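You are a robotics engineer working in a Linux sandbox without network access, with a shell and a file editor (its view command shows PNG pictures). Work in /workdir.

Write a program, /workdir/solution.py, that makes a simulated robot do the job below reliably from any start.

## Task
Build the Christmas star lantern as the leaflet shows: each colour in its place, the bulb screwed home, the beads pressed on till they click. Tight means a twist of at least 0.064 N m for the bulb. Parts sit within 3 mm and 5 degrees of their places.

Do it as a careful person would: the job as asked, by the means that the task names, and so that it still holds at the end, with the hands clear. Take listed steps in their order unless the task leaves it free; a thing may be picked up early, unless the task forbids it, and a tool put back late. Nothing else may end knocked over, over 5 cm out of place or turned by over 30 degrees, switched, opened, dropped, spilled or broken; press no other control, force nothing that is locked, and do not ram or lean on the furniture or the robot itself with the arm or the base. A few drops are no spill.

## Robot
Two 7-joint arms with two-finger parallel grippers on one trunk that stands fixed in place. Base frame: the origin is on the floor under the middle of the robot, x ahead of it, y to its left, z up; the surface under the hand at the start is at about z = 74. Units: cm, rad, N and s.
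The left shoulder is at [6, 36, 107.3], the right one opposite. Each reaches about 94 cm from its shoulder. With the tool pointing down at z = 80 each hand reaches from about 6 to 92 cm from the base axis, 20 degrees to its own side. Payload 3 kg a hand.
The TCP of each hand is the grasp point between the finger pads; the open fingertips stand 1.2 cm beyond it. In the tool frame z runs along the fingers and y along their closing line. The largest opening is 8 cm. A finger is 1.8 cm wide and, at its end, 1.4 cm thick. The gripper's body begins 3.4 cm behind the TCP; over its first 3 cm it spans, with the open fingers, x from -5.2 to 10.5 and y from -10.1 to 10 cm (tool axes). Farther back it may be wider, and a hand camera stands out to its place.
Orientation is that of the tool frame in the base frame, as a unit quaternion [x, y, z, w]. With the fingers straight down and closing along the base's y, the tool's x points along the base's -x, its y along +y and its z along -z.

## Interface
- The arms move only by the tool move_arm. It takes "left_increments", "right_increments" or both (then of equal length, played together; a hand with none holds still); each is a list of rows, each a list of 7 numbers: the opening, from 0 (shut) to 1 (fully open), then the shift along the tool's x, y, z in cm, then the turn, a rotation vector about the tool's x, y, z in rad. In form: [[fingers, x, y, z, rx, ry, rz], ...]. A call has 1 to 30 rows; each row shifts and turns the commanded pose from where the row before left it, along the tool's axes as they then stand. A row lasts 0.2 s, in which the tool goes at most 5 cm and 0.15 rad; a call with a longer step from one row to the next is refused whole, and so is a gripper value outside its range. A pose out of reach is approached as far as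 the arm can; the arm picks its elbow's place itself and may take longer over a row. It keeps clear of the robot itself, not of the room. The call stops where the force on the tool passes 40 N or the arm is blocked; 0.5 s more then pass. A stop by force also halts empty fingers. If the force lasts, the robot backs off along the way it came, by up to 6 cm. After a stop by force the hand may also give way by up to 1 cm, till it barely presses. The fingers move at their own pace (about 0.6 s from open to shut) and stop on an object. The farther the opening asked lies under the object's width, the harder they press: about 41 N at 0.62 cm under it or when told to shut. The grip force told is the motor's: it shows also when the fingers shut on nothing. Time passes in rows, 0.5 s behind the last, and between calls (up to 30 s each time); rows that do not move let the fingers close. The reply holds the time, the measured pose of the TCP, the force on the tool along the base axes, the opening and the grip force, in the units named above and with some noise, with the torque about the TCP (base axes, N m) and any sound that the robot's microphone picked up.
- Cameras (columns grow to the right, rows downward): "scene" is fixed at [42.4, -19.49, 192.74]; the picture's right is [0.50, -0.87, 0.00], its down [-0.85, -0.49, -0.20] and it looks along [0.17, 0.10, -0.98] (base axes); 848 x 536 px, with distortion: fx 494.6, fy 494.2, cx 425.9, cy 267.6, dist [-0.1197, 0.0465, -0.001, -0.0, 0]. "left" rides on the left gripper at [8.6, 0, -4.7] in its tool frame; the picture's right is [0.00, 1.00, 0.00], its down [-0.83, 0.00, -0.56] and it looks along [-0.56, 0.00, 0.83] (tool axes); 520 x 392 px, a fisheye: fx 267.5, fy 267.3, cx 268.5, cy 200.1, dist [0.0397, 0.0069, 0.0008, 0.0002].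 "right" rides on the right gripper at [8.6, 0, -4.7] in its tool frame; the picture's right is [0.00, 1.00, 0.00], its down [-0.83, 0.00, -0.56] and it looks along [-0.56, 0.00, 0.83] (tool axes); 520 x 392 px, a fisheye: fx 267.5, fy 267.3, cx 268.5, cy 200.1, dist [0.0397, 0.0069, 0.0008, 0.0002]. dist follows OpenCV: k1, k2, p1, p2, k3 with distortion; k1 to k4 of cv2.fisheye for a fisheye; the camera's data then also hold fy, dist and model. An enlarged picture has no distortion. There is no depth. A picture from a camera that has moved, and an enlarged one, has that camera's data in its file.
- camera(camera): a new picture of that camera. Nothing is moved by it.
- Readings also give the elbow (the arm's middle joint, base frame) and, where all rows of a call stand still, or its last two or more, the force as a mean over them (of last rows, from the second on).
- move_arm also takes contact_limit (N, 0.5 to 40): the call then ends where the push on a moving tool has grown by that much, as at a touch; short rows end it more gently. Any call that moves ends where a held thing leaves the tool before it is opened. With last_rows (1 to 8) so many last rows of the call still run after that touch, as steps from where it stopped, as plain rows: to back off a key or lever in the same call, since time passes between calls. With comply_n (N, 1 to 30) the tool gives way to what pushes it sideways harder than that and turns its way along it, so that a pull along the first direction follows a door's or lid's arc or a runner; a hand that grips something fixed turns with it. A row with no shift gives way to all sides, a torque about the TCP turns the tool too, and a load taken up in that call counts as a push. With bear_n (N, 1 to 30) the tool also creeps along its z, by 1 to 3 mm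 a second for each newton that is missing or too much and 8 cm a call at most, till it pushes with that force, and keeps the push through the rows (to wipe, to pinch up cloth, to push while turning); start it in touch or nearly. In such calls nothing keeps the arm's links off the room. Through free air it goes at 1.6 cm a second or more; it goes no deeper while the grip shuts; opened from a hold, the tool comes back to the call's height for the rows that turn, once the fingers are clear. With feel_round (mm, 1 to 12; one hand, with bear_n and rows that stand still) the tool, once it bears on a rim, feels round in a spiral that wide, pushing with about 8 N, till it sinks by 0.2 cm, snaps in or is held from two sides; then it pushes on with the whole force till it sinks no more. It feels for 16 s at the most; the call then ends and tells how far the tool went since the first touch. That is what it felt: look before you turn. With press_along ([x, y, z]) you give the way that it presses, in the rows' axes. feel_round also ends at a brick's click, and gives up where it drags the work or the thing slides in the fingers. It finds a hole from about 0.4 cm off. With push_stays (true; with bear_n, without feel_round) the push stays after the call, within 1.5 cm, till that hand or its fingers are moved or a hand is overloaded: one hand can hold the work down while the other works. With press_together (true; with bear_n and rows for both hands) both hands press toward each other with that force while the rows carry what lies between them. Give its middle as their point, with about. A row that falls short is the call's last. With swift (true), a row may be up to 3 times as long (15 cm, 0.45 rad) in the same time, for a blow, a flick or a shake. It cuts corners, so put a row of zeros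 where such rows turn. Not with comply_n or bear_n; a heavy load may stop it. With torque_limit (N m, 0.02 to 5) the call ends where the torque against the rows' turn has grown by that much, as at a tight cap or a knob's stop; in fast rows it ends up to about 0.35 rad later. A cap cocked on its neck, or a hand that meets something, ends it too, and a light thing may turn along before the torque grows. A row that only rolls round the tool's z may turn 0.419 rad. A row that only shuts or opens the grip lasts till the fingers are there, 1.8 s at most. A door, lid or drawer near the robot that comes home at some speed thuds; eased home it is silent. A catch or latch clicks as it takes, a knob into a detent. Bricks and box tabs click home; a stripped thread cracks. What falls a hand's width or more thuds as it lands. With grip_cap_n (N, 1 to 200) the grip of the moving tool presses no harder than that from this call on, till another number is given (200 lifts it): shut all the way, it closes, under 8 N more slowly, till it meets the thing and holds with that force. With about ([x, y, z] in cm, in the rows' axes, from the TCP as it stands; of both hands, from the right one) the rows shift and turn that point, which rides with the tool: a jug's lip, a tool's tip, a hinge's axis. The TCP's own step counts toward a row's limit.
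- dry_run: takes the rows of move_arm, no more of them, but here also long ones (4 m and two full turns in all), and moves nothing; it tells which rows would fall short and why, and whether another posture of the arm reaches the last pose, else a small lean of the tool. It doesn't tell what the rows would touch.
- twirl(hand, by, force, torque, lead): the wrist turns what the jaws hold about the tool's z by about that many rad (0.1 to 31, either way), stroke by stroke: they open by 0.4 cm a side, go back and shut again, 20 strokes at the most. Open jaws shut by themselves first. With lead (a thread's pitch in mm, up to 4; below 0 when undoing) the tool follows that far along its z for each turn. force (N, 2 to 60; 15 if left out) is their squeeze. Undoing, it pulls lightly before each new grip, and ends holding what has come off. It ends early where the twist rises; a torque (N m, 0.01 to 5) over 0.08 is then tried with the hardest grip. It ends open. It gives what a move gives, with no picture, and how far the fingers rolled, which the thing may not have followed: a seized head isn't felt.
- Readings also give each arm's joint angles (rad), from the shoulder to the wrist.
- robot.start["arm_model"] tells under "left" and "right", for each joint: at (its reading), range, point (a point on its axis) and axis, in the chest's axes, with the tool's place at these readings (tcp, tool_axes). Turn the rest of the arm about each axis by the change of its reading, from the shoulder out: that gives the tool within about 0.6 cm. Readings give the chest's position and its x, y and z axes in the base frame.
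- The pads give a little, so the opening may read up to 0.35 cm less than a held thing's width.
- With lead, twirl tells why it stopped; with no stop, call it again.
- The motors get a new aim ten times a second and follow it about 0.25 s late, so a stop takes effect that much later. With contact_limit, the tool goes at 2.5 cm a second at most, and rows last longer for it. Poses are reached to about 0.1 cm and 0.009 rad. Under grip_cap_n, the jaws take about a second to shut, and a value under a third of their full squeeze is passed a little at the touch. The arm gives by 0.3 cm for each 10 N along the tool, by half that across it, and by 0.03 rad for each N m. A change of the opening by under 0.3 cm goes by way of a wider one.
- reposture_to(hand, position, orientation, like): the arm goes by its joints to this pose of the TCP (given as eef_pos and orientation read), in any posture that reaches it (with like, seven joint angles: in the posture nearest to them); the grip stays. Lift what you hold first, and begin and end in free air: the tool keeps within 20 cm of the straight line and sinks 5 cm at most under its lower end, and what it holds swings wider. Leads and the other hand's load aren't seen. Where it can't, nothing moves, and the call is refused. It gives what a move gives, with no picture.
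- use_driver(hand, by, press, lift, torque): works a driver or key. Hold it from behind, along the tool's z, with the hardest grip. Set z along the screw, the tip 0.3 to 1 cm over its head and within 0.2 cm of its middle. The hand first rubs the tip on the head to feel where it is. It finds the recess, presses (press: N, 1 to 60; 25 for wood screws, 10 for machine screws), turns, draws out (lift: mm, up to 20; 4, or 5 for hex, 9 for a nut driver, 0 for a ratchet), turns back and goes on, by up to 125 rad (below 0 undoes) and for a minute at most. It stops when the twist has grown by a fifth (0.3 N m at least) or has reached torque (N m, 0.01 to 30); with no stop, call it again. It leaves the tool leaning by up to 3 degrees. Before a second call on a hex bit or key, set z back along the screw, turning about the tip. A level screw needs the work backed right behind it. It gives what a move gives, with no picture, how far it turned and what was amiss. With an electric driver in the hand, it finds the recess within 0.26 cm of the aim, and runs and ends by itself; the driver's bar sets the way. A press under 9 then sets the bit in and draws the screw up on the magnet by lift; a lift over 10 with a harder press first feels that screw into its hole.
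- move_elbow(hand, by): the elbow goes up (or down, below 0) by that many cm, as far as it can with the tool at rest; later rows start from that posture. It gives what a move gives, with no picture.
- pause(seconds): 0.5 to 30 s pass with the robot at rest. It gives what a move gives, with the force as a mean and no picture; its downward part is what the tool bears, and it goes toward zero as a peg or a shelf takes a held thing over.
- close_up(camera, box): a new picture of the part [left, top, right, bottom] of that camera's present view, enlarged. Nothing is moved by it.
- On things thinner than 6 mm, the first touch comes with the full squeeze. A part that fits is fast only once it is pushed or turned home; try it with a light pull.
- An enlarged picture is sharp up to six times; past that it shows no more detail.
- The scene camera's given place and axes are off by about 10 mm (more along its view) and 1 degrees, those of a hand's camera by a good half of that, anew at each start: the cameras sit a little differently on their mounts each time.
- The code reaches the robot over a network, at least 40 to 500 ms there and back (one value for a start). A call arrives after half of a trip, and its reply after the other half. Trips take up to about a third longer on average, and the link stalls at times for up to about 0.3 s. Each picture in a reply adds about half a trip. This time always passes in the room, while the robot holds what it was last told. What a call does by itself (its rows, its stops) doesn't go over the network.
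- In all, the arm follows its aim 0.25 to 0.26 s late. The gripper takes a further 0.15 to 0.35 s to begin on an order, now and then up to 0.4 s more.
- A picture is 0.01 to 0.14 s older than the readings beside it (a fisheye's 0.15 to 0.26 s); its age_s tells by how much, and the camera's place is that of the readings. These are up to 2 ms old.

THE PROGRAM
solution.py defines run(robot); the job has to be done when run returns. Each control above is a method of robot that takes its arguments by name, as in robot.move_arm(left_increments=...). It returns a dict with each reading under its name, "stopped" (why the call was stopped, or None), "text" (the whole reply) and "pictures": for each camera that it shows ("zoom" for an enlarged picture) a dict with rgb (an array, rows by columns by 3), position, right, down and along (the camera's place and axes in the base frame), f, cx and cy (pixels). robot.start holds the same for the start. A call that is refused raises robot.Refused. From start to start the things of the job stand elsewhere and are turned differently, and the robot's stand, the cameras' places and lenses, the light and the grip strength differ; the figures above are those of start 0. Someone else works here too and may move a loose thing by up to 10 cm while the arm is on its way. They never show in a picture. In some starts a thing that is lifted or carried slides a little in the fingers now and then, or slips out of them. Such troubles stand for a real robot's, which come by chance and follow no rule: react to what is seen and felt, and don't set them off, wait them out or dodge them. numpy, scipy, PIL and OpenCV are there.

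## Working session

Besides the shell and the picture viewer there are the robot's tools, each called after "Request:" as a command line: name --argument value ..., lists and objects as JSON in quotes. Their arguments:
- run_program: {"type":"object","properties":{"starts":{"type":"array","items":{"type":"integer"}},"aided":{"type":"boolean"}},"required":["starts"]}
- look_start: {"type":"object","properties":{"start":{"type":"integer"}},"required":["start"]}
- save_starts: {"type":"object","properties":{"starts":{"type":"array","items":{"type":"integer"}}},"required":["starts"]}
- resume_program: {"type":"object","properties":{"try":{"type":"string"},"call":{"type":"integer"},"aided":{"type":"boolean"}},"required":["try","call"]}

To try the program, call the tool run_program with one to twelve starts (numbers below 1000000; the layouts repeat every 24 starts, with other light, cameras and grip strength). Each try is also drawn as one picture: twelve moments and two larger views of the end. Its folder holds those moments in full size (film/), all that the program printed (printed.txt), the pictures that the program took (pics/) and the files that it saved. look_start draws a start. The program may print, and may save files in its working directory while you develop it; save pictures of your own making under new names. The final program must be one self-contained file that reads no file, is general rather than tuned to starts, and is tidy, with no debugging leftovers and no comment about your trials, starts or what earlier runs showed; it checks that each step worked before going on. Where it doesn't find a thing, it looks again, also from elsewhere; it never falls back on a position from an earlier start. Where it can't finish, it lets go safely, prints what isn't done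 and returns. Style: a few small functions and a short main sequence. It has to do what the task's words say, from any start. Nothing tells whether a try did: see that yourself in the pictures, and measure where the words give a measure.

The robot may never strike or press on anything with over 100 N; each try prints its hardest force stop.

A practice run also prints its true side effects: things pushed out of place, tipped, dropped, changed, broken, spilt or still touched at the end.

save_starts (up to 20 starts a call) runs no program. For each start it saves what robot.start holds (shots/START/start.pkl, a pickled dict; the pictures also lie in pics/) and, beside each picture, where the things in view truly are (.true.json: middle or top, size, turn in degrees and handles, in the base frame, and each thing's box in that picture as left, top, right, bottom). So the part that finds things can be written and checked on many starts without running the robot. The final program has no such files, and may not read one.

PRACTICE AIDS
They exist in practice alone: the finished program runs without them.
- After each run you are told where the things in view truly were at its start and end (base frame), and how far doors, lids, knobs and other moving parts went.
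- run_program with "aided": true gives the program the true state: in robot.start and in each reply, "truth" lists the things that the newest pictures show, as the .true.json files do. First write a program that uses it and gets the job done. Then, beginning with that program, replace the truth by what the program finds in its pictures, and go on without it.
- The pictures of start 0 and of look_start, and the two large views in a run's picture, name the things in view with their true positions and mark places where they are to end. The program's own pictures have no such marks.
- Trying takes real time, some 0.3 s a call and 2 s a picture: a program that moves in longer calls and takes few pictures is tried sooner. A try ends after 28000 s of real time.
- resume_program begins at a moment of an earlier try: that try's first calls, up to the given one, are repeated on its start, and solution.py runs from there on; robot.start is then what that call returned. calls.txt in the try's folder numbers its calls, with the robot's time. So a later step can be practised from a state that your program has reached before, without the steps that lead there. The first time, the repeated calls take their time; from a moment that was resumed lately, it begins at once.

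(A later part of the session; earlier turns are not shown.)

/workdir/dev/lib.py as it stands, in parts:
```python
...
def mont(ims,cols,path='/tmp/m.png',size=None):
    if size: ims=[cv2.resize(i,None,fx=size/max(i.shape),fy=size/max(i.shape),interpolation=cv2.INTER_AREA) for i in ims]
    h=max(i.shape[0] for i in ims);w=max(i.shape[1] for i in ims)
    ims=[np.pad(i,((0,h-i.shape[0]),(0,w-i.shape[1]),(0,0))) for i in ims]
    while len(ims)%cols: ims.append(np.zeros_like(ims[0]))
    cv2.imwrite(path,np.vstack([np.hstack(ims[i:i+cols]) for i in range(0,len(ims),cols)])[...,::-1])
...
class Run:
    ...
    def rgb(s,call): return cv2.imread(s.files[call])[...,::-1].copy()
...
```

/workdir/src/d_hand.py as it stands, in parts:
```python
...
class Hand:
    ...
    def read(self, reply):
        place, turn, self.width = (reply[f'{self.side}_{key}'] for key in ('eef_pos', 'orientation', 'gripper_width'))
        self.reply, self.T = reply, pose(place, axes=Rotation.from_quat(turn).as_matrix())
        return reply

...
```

```bash
cd /workdir; cat src/f_build.py src/z_dev.py; cat dev/mk.sh dev/lib.py dev/tr.sh; cat /tmp/main.py
```

```text
# ---------------------------------------------------------------- handling the parts

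TURNS = np.arange(0, 2 * PI, PI / 18)
HELD_SPREAD = np.array([.25, .06, .25, .02, .1, .08])


def grip_force(kind):
    return 20 if kind is BULB else FULL_GRIP


def gape(kind):
    return kind.width + 1.7


def grasps(hand, kind, T):
    """Tool poses in which the thing can be taken."""
    if kind is HOOP:
        spots = [fifth + side * PI / 10 for fifth in FIFTHS for side in (-1, 1)]
        return [T @ tool_pose(polar(10.8, spot, kind.hold), spot + side * PI / 2) for spot in spots for side in (-1, 1)]
    place = apply(T, kind.hold * UP)
    upright = [T @ tool_pose(kind.hold * UP, yaw) for yaw in TURNS]
    if hand.slack(upright[0]) > 2:
        return upright
    outward = hand.bearing(place)[1]
    leaning = [tool_pose(place, outward + PI, lean, outward) for lean in np.arange(.1, .81, .1)]
    return [next((grasp for grasp in leaning if hand.slack(grasp) > 2), leaning[-1])]


def equivalents(kind, goal):
    turns = np.arange(0, 2 * PI - .01, kind.period) if kind.period else TURNS
    return [goal @ pose(yaw=turn) for turn in turns]


class Builder(Bench):
    """Takes the parts and puts them into the frame."""

    def plan(self, hand, kind, T, goals):
        """The handiest grasp (as the thing's pose in the tool) and the goal that goes with it."""
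        here, there = self.obstacles(around(T[:2, 3], kind.radius + .8)), self.obstacles()
        options = []
        for grasp in grasps(hand, kind, T):
            held, taking = inv(grasp) @ T, self.cost(hand, grasp, gape(kind), here)
            options += [(taking + self.cost(hand, goal @ inv(held), gape(kind), there), held, goal) for goal in goals]
        return min(options, key=lambda option: option[0])[1:]

    def pick(self, hand, kind, T, held):
        """Takes a thing that stands at about T, after a last look from close by."""
        hand.opening = gape(kind)
        self.travel(hand, raised(T @ inv(held), 4.5))
        view = hand.close_up(cylinder(T[:3, 3], kind.radius + 1, kind.height))
        T, score = fit(kind.shape, T, view, sliding(.2, .04 * bool(kind.period)))
        if score < GOOD_FIT:
            raise Trouble(f'the {kind.name} is no longer there')
        grasp = T @ inv(held)
        hand.move(raised(grasp, kind.height - kind.hold + 1.8))
        if hand.feel(grasp, 5., .3):
            raise Trouble(f'the fingers met something at the {kind.name}')
        hand.grip(0, grip_force(kind))
        if not hand.holds(kind):
            raise Trouble(f'the fingers did not get the {kind.name}')
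        held = inv(hand.T) @ T
        return held if kind is HOOP else pose((0, -apply(held, kind.hold * UP)[1], 0)) @ held

    def carry(self, hand, kind, held, goal, height):
        """Carries a thing to that height over its goal and sees how it sits in the fingers."""
        self.travel(hand, raised(goal, height) @ inv(held), kind, held)
        return self.inspect(hand, kind, held, goal)

    def inspect(self, hand, kind, held, goal):
        if not hand.holds(kind):
            raise Trouble(f'the {kind.name} slipped out')
        T = hand.T @ held
        view = hand.close_up(np.r_[apply(T, cylinder(0, kind.radius + .8, kind.height)), cylinder(goal[:3, 3], 5.5, 0)])
        T, score = fit(kind.shape, T, view, HELD_SPREAD * [1, 1, 1, 1, 1, bool(kind.period)], pivot=hand.T, rounds=4)
        if score < GOOD_FIT:
            raise Trouble(f'the {kind.name} was not made out in the fingers')
        return inv(hand.T) @ T, view

    def let_go(self, hand, kind):
        hand.grip(kind.width + .9)
        hand.move(raised(hand.aim, 4.5))

    def free_places(self, kind):
        """Bare places on the table that both hands reach with ease, the roomiest first."""
        room = distance_to(~self.table.top | morph(self.table.clutter, cv2.MORPH_OPEN, .4) | (self.table.slant > 1))
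        reach = np.maximum(*(norm(GRID - hand.shoulder[:2], axis=-1) for hand in (self.left, self.right)))
        merit = np.minimum(room, kind.radius + 4) - .02 * reach - np.maximum(0, reach - 74) - (GRID[..., 0] < 42) * 9
        return np.array([*GRID.reshape(-1, 2)[merit.argmax()], self.table.level])

    def bring_near(self, hand, kind, T):
        """Moves a thing to a free place within the right hand's upright reach."""
        place = self.free_places(kind)
        held, goal = self.plan(hand, kind, T, [pose(place, heading(T) + turn) for turn in TURNS[::3]])
        held = self.pick(hand, kind, T, held)
        held, _ = self.carry(hand, kind, held, goal, 2.2)
        hand.move(raised(goal, .7) @ inv(held))
        hand.feel(raised(goal, -.15) @ inv(held), 2.5, .08)
        self.let_go(hand, kind)
        self.table.sightings[kind].append((place[:2], 2.))

    def fetch(self, kind):
        """Finds a thing of that kind, brought near the right hand if need be."""
        for _ in range(4):
            hand, T = self.find(kind)
            if hand is self.right and any(hand.slack(G) > 1.9 and tilt(G @ DOWN) < .05 for G in grasps(hand, kind, T)):
                return T
            self.bring_near(hand, kind, T)
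        raise Trouble(f'the {kind.name} could not be brought within reach')

    def check_frame(self, view, others=()):
        T, score = fit(FRAME.shape, self.frame, view, sliding(.1, .008), [*self.lantern(), *others])
        if score < .4:
            raise Trouble('the frame is no longer where it was')
        self.frame = T

    def install(self, kind, seat):
        hand, T = self.right, self.fetch(kind)
        held, goal = self.plan(hand, kind, T, equivalents(kind, self.frame @ seat))
        seat = inv(self.frame) @ goal
        held = self.pick(hand, kind, T, held)
        held, view = self.carry(hand, kind, held, goal, HOVER[kind] - seat[2, 3])
        self.check_frame(view, [(kind.shape, hand.T @ held)])
        self.insert(hand, kind, held, seat)
        self.let_go(hand, kind)
        self.verify(hand, kind, seat)
        self.built.append((kind, seat))

    def insert(self, hand, kind, held, seat):
        goal = self.frame @ seat
        entry = raised(goal, ENTRY[kind] - seat[2, 3]) @ inv(held)
        hand.move(raised(goal, HOVER[kind] - seat[2, 3]) @ inv(held), raised(entry, .5), step=1.5, rest=0)
        hand.move(entry, step=.15)
        hand.settle(entry, apply(held, circle(min(kind.radius, 2), 0, count=8)))
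        def short():
            off = untwist(inv(goal) @ hand.T @ held)
            note('  off', off)
            return off[2]
        short()
        hand.feel(raised(hand.aim, seat[2, 3] - ENTRY[kind] + (.3 if kind is REFLECTOR else -.1)), 5., .1)
        if short() > {BULB: 1.05, BEAD: .8, REFLECTOR: .5}.get(kind, .3):
            hand.search(8, 2.5)
            note(hand.reply['text'][-300:])
            short()
        if kind is BULB:
            for _ in range(4):
                reply = hand.read(self.robot.twirl(hand=hand.side, by=25, force=15, torque=.075, lead=2.5))
                note(reply['text'][-150:])
                hand.aim = hand.T
                if reply['stopped']:
                    break
            short()
        elif kind is BEAD:
            hand.feel(raised(hand.aim, -short() - .9), 25., .1)
            short()

    def verify(self, hand, kind, seat):
        goal = self.frame @ seat
        view = hand.close_up(cylinder(goal[:3, 3], max(6.5, kind.radius + 1), kind.height))
        self.check_frame(view, [(kind.shape, goal)])
        others = [(FRAME.shape, self.frame), *self.lantern()]
        T, score = fit(kind.shape, self.frame @ seat, view, np.array([.1, .1, .2, .04, .04, .02 * bool(kind.period)]), others)
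        note(f'verify {kind.name} {score:.2f} {untwist(inv(self.frame @ seat) @ T)}')


HOVER = {REFLECTOR: 3.4, BULB: 3.6, POINT: 4.2, GREEN: 4.6, BLUE: 4.6, YELLOW: 4.6, DOME: 6.2, HOOP: 5.2, BEAD: 5.2}
ENTRY = {REFLECTOR: 2.6, BULB: 2.6, POINT: 2.4, GREEN: 2.5, BLUE: 2.5, YELLOW: 2.5, DOME: 2.2, HOOP: 4.5, BEAD: 4.5}
STEPS = [(REFLECTOR, pose(FLOOR * UP)), (BULB, pose(1.15 * UP)),
         *((POINT, pose(polar(6.12, turn, FLOOR), turn)) for turn in FIFTHS),
         *((kind, pose(polar(7.745, turn, FLOOR), turn))
           for kind, turn in zip((GREEN, BLUE, YELLOW, BLUE, GREEN), FIFTHS + FIFTH / 2)),
         (DOME, pose(FLOOR * UP, FIFTH / 2)), (HOOP, pose(RIM_TOP * UP)),
         *((BEAD, pose(polar(PIN_RING, turn, RIM_TOP + HOOP_TOP))) for turn in FIFTHS)]


# ================================================================ DEV ONLY
import pickle, time, traceback, sys, os
np.set_printoptions(precision=3, suppress=True, linewidth=200)
DEV = dict(n=0, calls=0, t=0., robot=None, log=open('log.txt', 'w'), fits=[], depth=0, b=None)


def note(*a):
    print(f"[{DEV['calls']} {DEV['t']:.0f}s]", *a, file=DEV['log'], flush=True)


class Spy:
    def __init__(self, robot):
        self._r, self.start, self.Refused = robot, robot.start, robot.Refused

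    def __getattr__(self, name):
        f = getattr(self._r, name)

        def call(**k):
            r = f(**k)
            DEV['calls'] += 1
            DEV['t'] = r.get('t', DEV['t'])
            DEV['truth'] = r.get('truth')
            extra = [l for l in r['text'].split('\n') if not l.startswith(('left_', 'right_', 't:', 'chest', 'left joints', 'right joints'))]
            if r.get('stopped') or (extra and name == 'move_arm' and any(w in ' '.join(extra).lower() for w in ('sound', 'click', 'thud', 'crack', 'short'))):
                note('  !', name, 'stopped:', r.get('stopped'), '|', ' '.join(extra)[:300])
            return r
        return call


_fit, _any = fit, fit_any_turn


def _record(what, shape, guess, view, T, score, others, spread=None, pivot=None):
    name = next((k.name for k in KINDS if k.shape is shape), '?')
    DEV['n'] += 1
    who = sys._getframe(2).f_code.co_name
    note(f"  {what}#{DEV['n']} {who} {name} {score:.2f} at", T[:3, 3].round(2), 'moved', untwist(inv(guess) @ T))
    im = view.rgb.copy()
    for u in view.project(outline(shape, T, view, others)[:, :3]):
        cv2.circle(im, (int(round(u[0] * 8)), int(round(u[1] * 8))), 6, (0, 255, 0), -1, cv2.LINE_AA, 3)
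    cv2.putText(im, f"{DEV['n']} {who} {name} {score:.2f}", (4, 16), 0, .55, (255, 255, 0), 1, cv2.LINE_AA)
    cv2.imwrite(f"fit{DEV['n']:03d}.jpg", im[..., ::-1], [1, 85])
    pic = {k: v for k, v in view.picture.items() if k != 'rgb'}
    sh = {id(k.shape): k.name for k in KINDS}
    DEV['fits'].append(dict(n=DEV['n'], call=view.call, who=who, name=name, guess=guess, T=T, score=score, pic=pic, mount=inv(view.stated) @ view.T, spread=spread, pivot=pivot,
                            tool=view.tool, width=view.width, others=[(sh.get(id(s)), X) for s, X in others]))


def fit(shape, guess, view, spread, others=(), pivot=None, rounds=3):
    T, score = _fit(shape, guess, view, spread, others, pivot, rounds)
    if not DEV['depth']:
        _record('fit', shape, guess, view, T, score, others, spread, pivot)
    return T, score


def fit_any_turn(kind, place, view, others=()):
    DEV['depth'] += 1
    T, score = _any(kind, place, view, others)
    DEV['depth'] -= 1
    _record('any', kind.shape, pose(place), view, T, score, others)
    return T, score


_view, _move, _feel, _grip, _note = Hand.view, Hand.move, Hand.feel, Hand.grip, Table.note


def view_(self, picture):
    v = _view(self, picture)
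    v.call, v.tool, v.width = DEV['calls'], self.T, self.width
    if picture.get('model') == 'fisheye':
        DEV['fits'].append(dict(who='wide', call=v.call, pic={k: x for k, x in picture.items() if k != 'rgb'}, mount=self.mount, tool=self.T, width=self.width))
    return v


def move_(self, *t, **k):
    try:
        _move(self, *t, **k)
    finally:
        note('  move', self.side[0], self.stance(t[-1]).round(2), 'err', untwist(inv(t[-1]) @ self.T), 'w', self.width)


def feel_(self, target, force, *a, **k):
    r = _feel(self, target, force, *a, **k)
    note('  feel', self.side[0], force, r, 'err', untwist(inv(target) @ self.T), 'F', self.reply[self.side + '_force'], 'w', self.width)
    return r


def grip_(self, *a, **k):
    _grip(self, *a, **k)
    note('  grip', self.side[0], a, 'w', self.width, self.reply[self.side + '_gripper_force'], 'F', self.reply[self.side + '_force'])


def note_(self, views):
    _note(self, views)
    note('  seen', ' '.join(f"{k.name[:3]}:" + ','.join(f'({p[0]:.0f} {p[1]:.0f} {s:.1f})' for p, s in v) for k, v in self.sightings.items() if v))
    if len(views) > 1:
        im = np.zeros((*GRID.shape[:2], 3), np.uint8)
        best = np.full(GRID.shape[:2], 9.)
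        for v in views:
            tv = TopView(v, self.level, self.top)
            r = cv2.remap(v.rgb, v.project(np.dstack([GRID, np.full(GRID.shape[:2], 75.2)])).astype(np.float32), None, 1)
            m = tv.seen & (tv.slant < best)
            im[m], best[m] = r[m], tv.slant[m]
        for m, c in ((self.top, (255, 255, 255)), (self.leaflet, (255, 0, 255))):
            cv2.drawContours(im, cv2.findContours(m.astype(np.uint8), cv2.RETR_LIST, cv2.CHAIN_APPROX_NONE)[0], -1, c, 1)
        for k, l in self.sightings.items():
            for p, sc in l:
                cv2.putText(im, f'{k.name[:3]}{sc:.1f}', tuple(int(c) for c in cell(p)[::-1]), 0, .4, (0, 255, 255))
        cv2.imwrite(f"survey{DEV['calls']:03d}.jpg", im[..., ::-1])


Hand.view, Hand.move, Hand.feel, Hand.grip, Table.note = view_, move_, feel_, grip_, note_


def dump_state(b):
    st = dict(table=(b.table.level, np.packbits([b.table.wood, b.table.paper, b.table.leaflet, b.table.clutter, b.table.top])),
              frame=b.frame, mounts=(b.left.mount, b.right.mount), built=[(k.name, s) for k, s in b.built],
              sightings={k.name: list(v) for k, v in b.table.sightings.items()})
    DEV.setdefault('states', {})[DEV['calls']] = st


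def finish():
    pickle.dump(dict(fits=DEV['fits'], states=DEV.get('states')), open('fits.pkl', 'wb'))


def restore(robot, blob):
    import base64, zlib
    st = pickle.loads(zlib.decompress(base64.b64decode(blob)))
    spy = Spy(robot)
    start = dict(spy.pause(seconds=.5))
    start['pictures'] = {s: spy.camera(camera=s)['pictures'][s] for s in ('left', 'right')}
    spy.start = start
    b = Builder(spy)
    kinds = {k.name: k for k in KINDS}
    t = b.table
    t.level = st['table'][0]
    t.wood, t.paper, t.leaflet, t.clutter, t.top = np.unpackbits(st['table'][1])[:5 * GRID[..., 0].size].reshape(5, *GRID.shape[:2]) > 0
    t.slant[:] = .8
    b.frame, (b.left.mount, b.right.mount) = st['frame'], st['mounts']
    b.built = [(kinds[k], s) for k, s in st['built']]
    t.sightings = {kinds[k]: v for k, v in st['sightings'].items()}
    b.surveys = 1
    for h in (b.left, b.right):
        h.opening = 0 if start[h.side + '_gripper_force'] > 5 else h.width
    return b, st
#!/bin/bash
cd /workdir && cat src/[a-z]_*.py ${1:-/tmp/main.py} > solution.py && cd /tmp && python3 -c "exec(open('/workdir/solution.py').read())" && wc -l /workdir/solution.py
import pickle,json,time,glob,sys,os
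for _f in sorted(glob.glob('/workdir/src/[a-y]_*.py')): exec(compile(open(_f).read(),_f,'exec'))
np.set_printoptions(precision=3,suppress=True,linewidth=170)
def fingers0(T,w):
    s=Shape()
    for sg in(1,-1): s.solid(np.r_[box((-1.1,1.1),(sg*(w/2-.1),sg*(w/2+1.7)),(1.4,)),box((-1.5,1.5),(sg*(w/2-.1),sg*(w/2+3.5)),(-3.6,))])
    s.solid(box((-3,3),(-11,11),(-3.2,-9))); return [(s,T)]
def draw(view,things,others=(),im=None,col=(0,255,0)):
    im=view.rgb.copy() if im is None else im
    for sh,T in things:
        r=outline(sh,T,view,others)
        for u in view.project(r[:,:3]): cv2.circle(im,(int(round(u[0]*8)),int(round(u[1]*8))),6,col,-1,cv2.LINE_AA,3)
    return im
def mont(ims,cols,path='/tmp/m.png',size=None):
    if size: ims=[cv2.resize(i,None,fx=size/max(i.shape),fy=size/max(i.shape),interpolation=cv2.INTER_AREA) for i in ims]
    h=max(i.shape[0] for i in ims);w=max(i.shape[1] for i in ims)
    ims=[np.pad(i,((0,h-i.shape[0]),(0,w-i.shape[1]),(0,0))) for i in ims]
    while len(ims)%cols: ims.append(np.zeros_like(ims[0]))
    cv2.imwrite(path,np.vstack([np.hstack(ims[i:i+cols]) for i in range(0,len(ims),cols)])[...,::-1])
def truth(s):
    return json.load(open(f'/workdir/shots/{s}/pics/000_scene.true.json'))['things']+json.load(open(f'/workdir/shots/{s}/pics/000_left.true.json'))['things']+json.load(open(f'/workdir/shots/{s}/pics/000_right.true.json'))['things']
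def table_pic(tb,views):
    im=np.zeros((*GRID.shape[:2],3),np.uint8); best=np.full(GRID.shape[:2],9.)
    for v in views:
        tv=TopView(v,tb.level,tb.top); r=cv2.remap(v.rgb,v.project(np.dstack([GRID,np.full(GRID.shape[:2],75.2)])).astype(np.float32),None,1)
        m=tv.seen&(tv.slant<best); im[m]=r[m]; best[m]=tv.slant[m]
    for m,c in((tb.top,(255,255,255)),(tb.leaflet,(255,0,255)),(tb.clutter&tb.top,(0,90,255))):
        cv2.drawContours(im,cv2.findContours(m.astype(np.uint8),cv2.RETR_LIST,cv2.CHAIN_APPROX_NONE)[0],-1,c,1)
    for k,l in tb.sightings.items():
        for p,sc in l: cv2.putText(im,f'{k.name[:3]}{sc:.1f}',tuple(int(c) for c in cell(p)[::-1]),0,.4,(0,255,255))
    return im
if os.path.exists('/tmp/m.png'): os.remove('/tmp/m.png')
KN={k.name:k for k in KINDS}
class Run:
    def __init__(s,d):
        s.d=d=glob.glob(f'/workdir/runs/{d}')[0]; x=pickle.load(open(d+'/fits.pkl','rb')); s.fits=x['fits']; s.states=x['states']
        calls=[int(l.split()[0]) for l in open(d+'/calls.txt') if l.split()[-1] in('camera','close_up')]
        files=sorted((f for f in glob.glob(d+'/pics/*.png') if not os.path.basename(f).startswith('000')),key=lambda f:int(os.path.basename(f).split('_')[0]))
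        s.files=dict(zip(calls,files))
    def rgb(s,call): return cv2.imread(s.files[call])[...,::-1].copy()
    def fit(s,n): return next(f for f in s.fits if f.get('n')==n)
    def jpg(s,n): return cv2.imread(f'{s.d}/fit{n:03d}.jpg')[...,::-1].copy()
    def view(s,f):
        h=Hand.__new__(Hand); h.width=f['width']; h.mount=f['mount']; pic=dict(f['pic'],rgb=s.rgb(f['call'])); h.camera=inv(f['tool'])@stated_pose(pic)
        return h.view(pic)
    def others(s,f): return [(KN[n].shape,T) for n,T in f['others']]
#!/bin/bash
# context before each trouble
for d in "$@"; do echo "#### $d"; grep -v ' seen ' $d/log.txt | grep -B${B:-5} -A${A:-0} TROUBLE | sed 's/  */ /g; s/stopped: stopped in/in/; s/the commanded pose now.*//' | cut -c1-150; done


def run(robot):
    b = Builder(Spy(robot))
    x, y = [t['centre'][:2] for t in robot.start['truth'] if t['name'] == 'lantern frame'][0]
    late = int(round(x * 10)) % 2
    try:
        b.survey()
        b.calibrate()
        note('frame', untwist(b.frame), untwist(b.left.mount), untwist(b.right.mount))
        for kind, seat in (STEPS[12:] if late else STEPS[2:5] + STEPS[7:11] + STEPS[12:13]):
            dump_state(b)
            note('=====', kind.name)
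            try:
                b.install(kind, seat)
            except Trouble as e:
                note('TROUBLE', e)
                print('TROUBLE', e)
                for h in (b.left, b.right):
                    if h.opening == 0:
                        b.let_go(h, kind)
    except Exception:
        note(traceback.format_exc())
        print(traceback.format_exc()[-300:])
    finish()
```

View /workdir/start0/pics/000_scene.png

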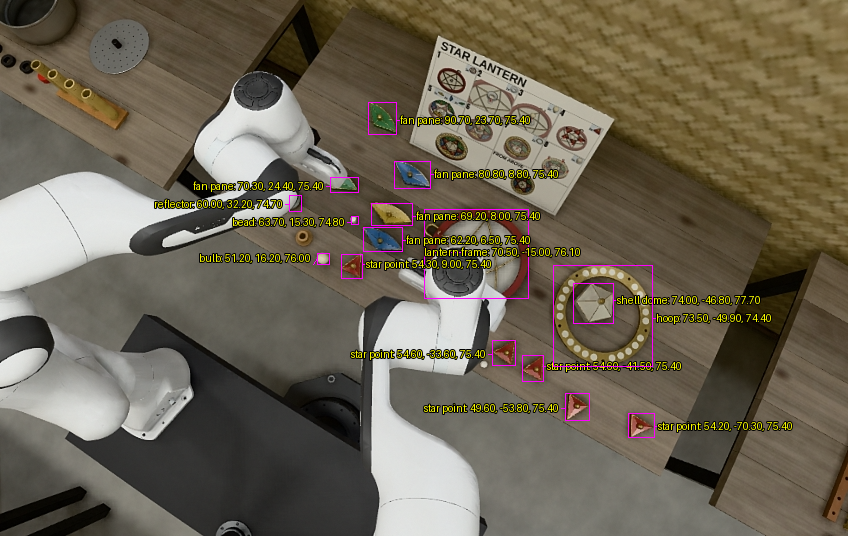

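```bash
cd /workdir; ls runs/011_start10 | head -30; ls runs/011_start10/film; cat shots/10/pics/000_scene.true.json | python3 -c "
import json,sys
d=json.load(sys.stdin)
for t in d['things']: print({k:v for k,v in t.items() if k!='box'})
print([k for k in d])
"; ls shots
```

```text
calls.txt
film
film.png
fit001.jpg
fit002.jpg
fit003.jpg
fit004.jpg
fit005.jpg
fit006.jpg
fit007.jpg
fit008.jpg
fit009.jpg
fit010.jpg
fit011.jpg
fit012.jpg
fit013.jpg
fit014.jpg
fit015.jpg
fit016.jpg
fit017.jpg
fit018.jpg
fit019.jpg
fit020.jpg
fit021.jpg
fit022.jpg
fit023.jpg
fit024.jpg
fit025.jpg
fit026.jpg
fit027.jpg
00_0s.png
01_20s.png
02_52s.png
03_78s.png
04_97s.png
05_119s.png
06_146s.png
07_179s.png
08_211s.png
09_248s.png
10_293s.png
11_332s.png
{'name': 'lantern frame', 'centre': [69.1, -15.3, 76.1], 'size': [24.4, 27.5, 4.2], 'yaw': -90.0, 'tilt': 0, 'foot_top_z': [74.0, 78.1]}
{'name': 'star point', 'centre': [54.7, -34.0, 75.4], 'size': [5.4, 5.6, 2.9], 'yaw': -94.0, 'tilt': 0, 'foot_top_z': [74.0, 76.9]}
{'name': 'fan pane', 'centre': [86.3, 28.8, 75.4], 'size': [11.6, 4.9, 2.9], 'yaw': -103.0, 'tilt': 0, 'foot_top_z': [74.0, 76.9]}
{'name': 'star point', 'centre': [54.6, -41.5, 75.4], 'size': [5.4, 5.6, 2.9], 'yaw': -90.0, 'tilt': 0, 'foot_top_z': [74.0, 76.9]}
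{'name': 'fan pane', 'centre': [56.9, 6.3, 75.4], 'size': [11.6, 4.9, 2.9], 'yaw': 0.0, 'tilt': 0, 'foot_top_z': [74.0, 76.9]}
{'name': 'star point', 'centre': [53.8, -49.0, 75.4], 'size': [5.4, 5.6, 2.9], 'yaw': -83.0, 'tilt': 0, 'foot_top_z': [74.0, 76.9]}
{'name': 'fan pane', 'centre': [68.8, 7.3, 75.4], 'size': [11.6, 4.9, 2.9], 'yaw': -95.0, 'tilt': 0, 'foot_top_z': [74.0, 76.9]}
{'name': 'star point', 'centre': [52.1, -68.6, 75.4], 'size': [5.4, 5.6, 2.9], 'yaw': -98.0, 'tilt': 0, 'foot_top_z': [74.0, 76.9]}
{'name': 'fan pane', 'centre': [79.7, 5.6, 75.4], 'size': [11.6, 4.9, 2.9], 'yaw': 118.0, 'tilt': 0, 'foot_top_z': [74.0, 76.9]}
{'name': 'star point', 'centre': [47.6, -4.9, 75.4], 'size': [5.4, 5.6, 2.9], 'yaw': 30.0, 'tilt': 0, 'foot_top_z': [74.0, 76.9]}
{'name': 'fan pane', 'centre': [72.4, 27.5, 75.4], 'size': [11.6, 4.9, 2.9], 'yaw': -63.0, 'tilt': 0, 'foot_top_z': [74.0, 76.9]}
{'name': 'shell dome', 'centre': [76.4, -47.0, 77.7], 'size': [9.4, 8.9, 7.5], 'yaw': -46.0, 'tilt': 0, 'foot_top_z': [74.0, 81.5]}
{'name': 'reflector', 'centre': [60.7, 27.0, 74.7], 'size': [5.2, 5.2, 1.3], 'yaw': 113.0, 'tilt': 0, 'foot_top_z': [74.0, 75.3]}
{'name': 'hoop', 'centre': [73.2, -49.2, 74.4], 'size': [24.4, 24.4, 0.9], 'yaw': -76.0, 'tilt': 0, 'foot_top_z': [74.0, 74.9]}
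{'name': 'bulb', 'centre': [60.6, 19.4, 76.0], 'size': [2.8, 2.8, 4.0], 'yaw': -141.0, 'tilt': 0, 'foot_top_z': [74.0, 78.0]}
{'name': 'bead', 'centre': [87.4, 5.5, 74.8], 'size': [1.6, 1.6, 1.7], 'yaw': -85.0, 'tilt': 0, 'foot_top_z': [74.0, 75.7]}
['time_s', 'things']
0
1
10
11
12
13
14
15
16
17
18
19
2
20
21
22
23
3
4
5
6
7
8
9
```

```bash
cd /workdir; cat runs/011_start10/printed.txt | head; grep -v ' seen ' runs/011_start10/log.txt | sed 's/  */ /g' | cut -c1-170 | grep -n '=====\|TROUBLE\|any#\|!' | head -80; grep ' seen ' runs/011_start10/log.txt | sed 's/.*\(\[[0-9]* [0-9]*s\]\).*\(bul:[^ ]* [^ ]* [^ ]*\).*/\1 \2/' | cut -c1-100
```

```text
TROUBLE the fingers met something at the bead
10:[16 45s] any#1 calibrate frame 0.82 at [ 67.74 -15.13 74.02] moved [ 0.547 -0.548 0.021 -0. -0. -0.001]
14:[19 56s] any#3 calibrate frame 0.82 at [ 67.11 -14.96 74.02] moved [-0.075 -0.375 0.022 -0. 0. 0.008]
17:[21 64s] any#5 calibrate frame 0.76 at [ 67.49 -15.72 74.04] moved [ 0.299 -1.135 0.036 0. -0. 0.009]
20:[23 72s] any#7 calibrate frame 0.64 at [ 67.1 -15.39 74.07] moved [-0.088 -0.808 0.07 0. -0. 0.01 ]
23:[23 72s] ===== dome
25:[26 78s] any#9 find dome 0.89 at [ 76.61 -46.71 73.96] moved [ 0.687 -0.036 0.003 0. 0. 0.14 ]
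44:[39 107s] ===== hoop
46:[42 111s] any#15 find hoop 0.99 at [ 73.08 -49.24 73.95] moved [-0.083 -0.013 -0.008 -0. 0. 0.235]
61:[55 143s] ! move_arm stopped: stopped in row 25 (right hand): the force on the tool changed by as much as was asked; the commanded pose now lies on the row's line, as far
69:[58 146s] ===== bead
72:[62 155s] any#21 find bead 0.75 at [87.38 5.43 73.96] moved [-0.024 0.029 0.001 0. -0. -0. ]
76:[67 172s] ! move_arm stopped: stopped in row 8 (left hand): the force on the tool changed by as much as was asked; the commanded pose now lies on the row's line, as far a
78:[67 172s] TROUBLE the fingers met something at the bead
79:[67 172s] ===== bead
82:[72 187s] any#23 find bead 0.66 at [61.41 13.46 73.96] moved [ 0.007 0.058 -0. 0. -0. 0. ]
107:[89 222s] ===== bead
109:[92 226s] any#29 find bead 0.68 at [ 50.94 -15.63 73.96] moved [ 0.142 0.165 -0.002 0. -0. -0. ]
123:[104 253s] ! move_arm stopped: stopped in row 9 (right hand): the force on the tool changed by as much as was asked; the commanded pose now lies on the row's line, as far
126:[105 256s] ! move_arm stopped: stopped in row 2 (right hand): it sank and bears again, or is held from two sides; the commanded pose is now the measured one | the right t
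134:[106 259s] ! move_arm stopped: stopped in row 9 (right hand): the force on the tool changed by as much as was asked; the commanded pose now lies on the row's line, as far
142:[109 262s] ===== bead
144:[112 265s] any#35 find bead 0.67 at [ 52.09 -19.05 73.96] moved [ 0.088 0.154 -0. 0. -0. -0. ]
159:[123 293s] ! move_arm stopped: stopped in row 12 (right hand): the force on the tool changed by as much as was asked; the commanded pose now lies on the row's line, as fa
167:[126 296s] ===== bead
169:[129 299s] any#41 find bead 0.67 at [ 46.94 -32.04 73.96] moved [-0.062 -0.041 0. 0. -0. 0. ]
181:[139 323s] ! move_arm stopped: stopped in row 12 (right hand): the force on the tool changed by as much as was asked; the commanded pose now lies on the row's line, as fa
[14 26s] bul:(61 20 0.9)
[25 78s] bul:(61 20 0.9)
[41 111s] bul:(61 20 0.9)
[61 155s] bul:(61 20 0.9)
[71 187s] bul:(60 19 0.7)
[91 226s] bul:(60 19 0.7)
[111 265s] bul:(60 19 0.7)
[128 299s] bul:(60 19 0.7)
```

View /workdir/runs/011_start10/film.png

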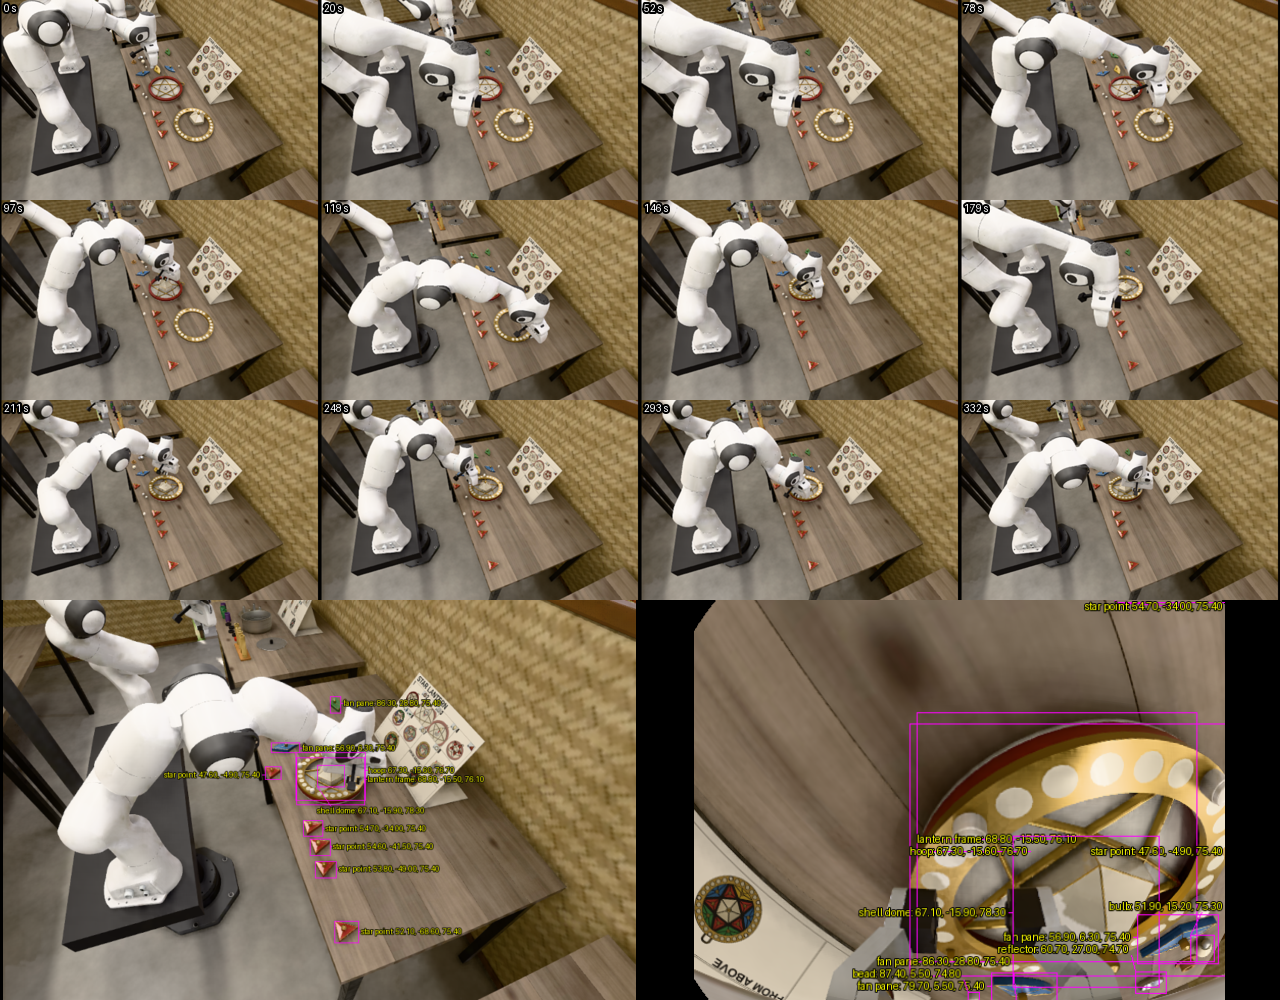

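```bash
cd /workdir; sed -n 79,108p runs/011_start10/log.txt | grep -v ' seen ' | sed 's/  */ /g' | cut -c1-170; cat > /tmp/a.py <<'E'
exec(open('/workdir/dev/lib.py').read())
r=Run('011_start10')
print(sorted(r.files))
mont([r.rgb(c) for c in sorted(r.files) if 70<=c<=92],3,size=420)
E
python3 /tmp/a.py
```

```text
[66 170s] move l [87.58 5.64 77.48 -0.28 -0.75 -3.5 ] err [-0.048 -0.47 0.246 0.001 -0.003 0.004] w 3.3
[67 172s] ! move_arm stopped: stopped in row 8 (left hand): the force on the tool changed by as much as was asked; the commanded pose now lies on the row's line, as far a
[67 172s] feel l 5.0 True err [ 0.309 -0.31 -0.061 0.002 -0.003 0.003] F [0.7, 0.3, -0.5] w 3.3
[67 172s] TROUBLE the fingers met something at the bead
[67 172s] ===== bead
[69 182s] move l [ 36. 50. 107.96 0. 0. 0.44] err [-0.087 0.092 -0.08 -0.002 0.002 0.001] w 3.3
[70 187s] move r [56.93 9.6 92.76 0. 0. 0.73] err [ 0.119 0.646 0.27 -0.004 0. 0. ] w 3.79
[72 187s] any#23 find bead 0.66 at [61.41 13.46 73.96] moved [ 0.007 0.058 -0. 0. -0. 0. ]
[73 194s] move r [61.41 13.46 80.06 0. -0. 1.57] err [-0.332 0.427 0.139 -0.003 0.006 0.003] w 3.27
[74 194s] fit#24 pick bead 0.60 at [61.34 13.39 73.97] moved [-0.064 -0.07 0.011 0. 0. 0. ]
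[75 196s] move r [61.34 13.39 77.47 0. -0. 1.57] err [-0.232 0.343 0.29 -0.003 0.006 0.003] w 3.27
[76 199s] feel r 5.0 False err [-0.252 0.463 0.16 -0.003 0.006 0.003] F [0.3, 0.4, 0.1] w 3.27
[77 200s] grip r (0, 200) w 1.48 34.8 F [-0.2, -0.1, -0.7]
[78 204s] move r [71.09 -4.36 80.61 -0. 0.01 0.7 ] err [ 0.107 0.329 0.28 -0.003 -0.001 0. ] w 1.48
[79 204s] fit#25 inspect bead 0.75 at [70.72 -4.12 78.81] moved [-0.084 0.238 -0.068 0.031 0.002 -0. ]
[79 204s] fit#26 check_frame frame 0.70 at [ 67.42 -15.3 73.97] moved [-0.057 0.004 0.012 0. -0. 0. ]
[80 206s] move r [70.9 -4.51 80.53 -0.02 0.03 0.7 ] err [ 0.172 0.349 0.358 -0.003 0. 0.001] w 1.48
[81 208s] move r [70.9 -4.51 80.03 -0.02 0.03 0.7 ] err [ 0.15 0.237 0.318 -0.003 0. 0.001] w 1.48
[82 209s] move r [71.09 -4.56 80.25 -0.02 0.03 0.7 ] err [ 0.188 0.342 0.317 -0.003 0. 0.001] w 1.48
[83 210s] move r [71.22 -4.62 80.31 -0.02 0.03 0.7 ] err [ 0.28 0.307 0.265 -0.003 0. 0.001] w 1.48
[84 211s] move r [71.29 -4.57 80.29 -0.02 0.03 0.7 ] err [ 0.218 0.382 0.222 -0.003 0. 0.001] w 1.48
[84 211s] off [-0.08 0.028 1.468 -0. 0.003 -0.001]
[85 216s] feel r 5.0 False err [ 0.257 0.358 0.064 -0.002 -0.002 0.001] F [2.7, 1.3, 0.8] w 1.48
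[85 216s] off [-0.055 -0.002 0.108 0.002 0.002 -0.001]
[85 216s] off [-0.055 -0.002 0.108 0.002 0.002 -0.001]
[86 219s] feel r 25.0 False err [ 0.217 0.336 -0.817 -0.001 -0.003 0.001] F [-5.4, -1.9, 17.6] w 1.48
[86 219s] off [-0.031 0.074 -0.022 0.003 0.001 -0.001]
[87 221s] grip r (2.5,) w 2.48 0.0 F [0.6, 0.3, -0.6]
[88 222s] move r [71.29 -4.57 82.27 -0.02 0.03 0.7 ] err [0.305 0.375 0.167 0.004 0.001 0.001] w 2.48
[3, 5, 7, 10, 12, 14, 16, 19, 21, 23, 25, 26, 28, 33, 39, 41, 42, 44, 49, 58, 61, 62, 65, 71, 72, 74, 79, 89, 91, 92, 94, 99, 109, 111, 112, 114, 119, 126, 128, 129, 131, 136, 143]
```

View /tmp/m.png

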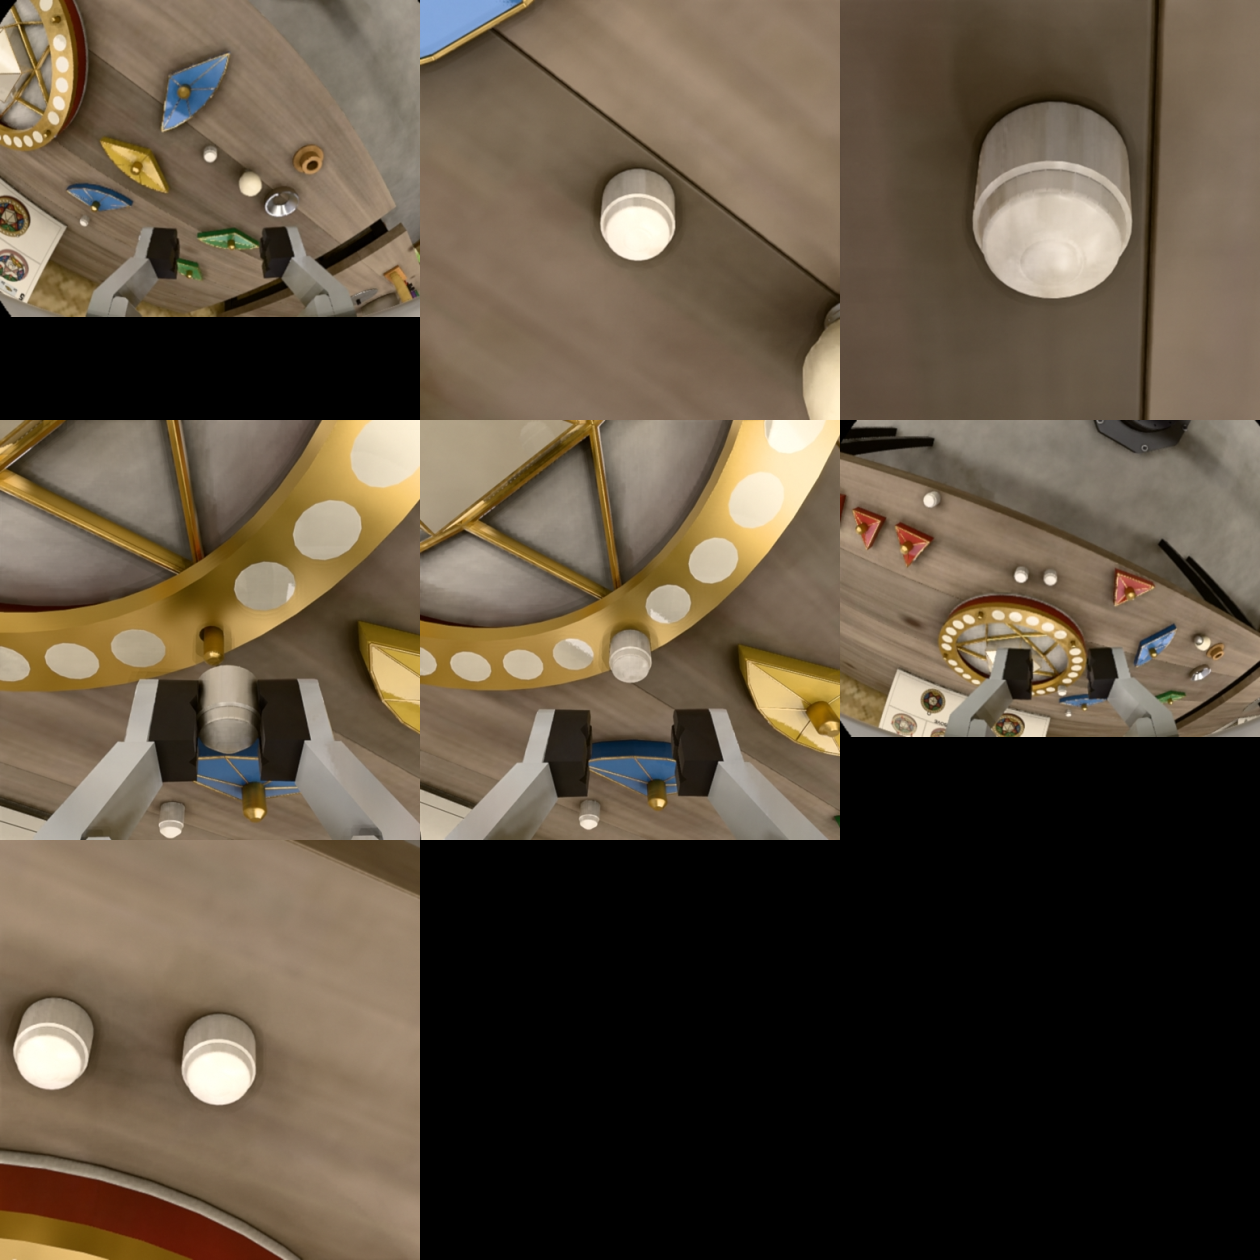

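```bash
cd /workdir; sed -n 60,78p runs/011_start10/log.txt | grep -v ' seen ' | sed 's/  */ /g' | cut -c1-420; sed -n 56,72p runs/011_start10/calls.txt
```

```text
[52 135s] move r [ 67.5 -26.12 79.87 0. -0. 0.01] err [ 0.083 0.044 -0.072 0.001 0. -0.001] w 2.88
[53 136s] move r [ 67.56 -26.11 79.85 0. -0. 0.01] err [ 0.119 0.006 -0.02 0.001 0. -0.001] w 2.88
[54 137s] move r [ 67.6 -26.09 79.88 0. -0. 0.01] err [ 0.151 -0.043 -0.039 0.001 0. -0.001] w 2.88
[54 137s] off [-0.05 -0.062 2.296 -0.001 0. 0.001]
[55 143s] ! move_arm stopped: stopped in row 25 (right hand): the force on the tool changed by as much as was asked; the commanded pose now lies on the row's line, as far along as the tool got | stopped in row 25 (right hand): the force on the tool changed by as much as was asked; the commanded pose now lies on the row's line, as far along as the tool got
[55 143s] feel r 5.0 True err [ 0.051 -0.024 -0.158 -0.001 0. -0.001] F [-0.4, 0.5, 0.7] w 2.88
[55 143s] off [ 0.05 -0.04 0.047 0.001 0. 0.001]
[56 145s] grip r (3.7399999999999998,) w 3.79 0.0 F [0.1, 0.3, 0.1]
[57 146s] move r [ 67.55 -26.11 82.15 0. 0. 0.01] err [-0.139 -0.091 -0.22 -0. -0. 0. ] w 3.79
[58 146s] fit#19 check_frame frame 0.73 at [ 67.48 -15.31 73.96] moved [ 0.028 -0.01 -0.012 -0. -0. -0.001]
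[58 146s] fit#20 verify hoop 0.92 at [ 67.5 -15.37 76.21] moved [ 0.018 -0.065 0.041 0.001 0.001 0.001]
[58 146s] verify hoop 0.92 [ 0.018 -0.065 0.041 0.001 0.001 0.001]
[58 146s] ===== bead
[59 151s] move r [ 44. -56. 107.96 0. 0. -0.48] err [ 0.326 -0.002 0.16 0.002 -0. -0.002] w 3.79
[60 155s] move l [74.33 10.31 92.76 0. 0. -0.36] err [ 0.164 0.405 0.18 -0.002 0. 0. ] w 8.02
[62 155s] any#21 find bead 0.75 at [87.38 5.43 73.96] moved [-0.024 0.029 0.001 0. -0. -0. ]
[64 168s] move l [87.38 5.43 80.06 -0.28 -0.75 -3.5 ] err [-0.035 -0.275 0.179 0.001 -0.003 0.004] w 3.3
[65 168s] fit#22 pick bead 0.58 at [87.58 5.64 73.98] moved [ 0.205 0.211 0.016 0. -0. -0. ]
56 144.6 s move_arm
57 146.2 s move_arm
58 146.5 s close_up
59 150.9 s move_arm
60 155.3 s move_arm
61 155.6 s camera
62 157.8 s close_up
63 166.2 s move_arm
64 167.8 s move_arm
65 168.1 s close_up
66 169.8 s move_arm
67 172.3 s move_arm
68 179.2 s move_arm
69 181.8 s move_arm
70 186.8 s move_arm
71 187.1 s camera
72 189.4 s close_up
```

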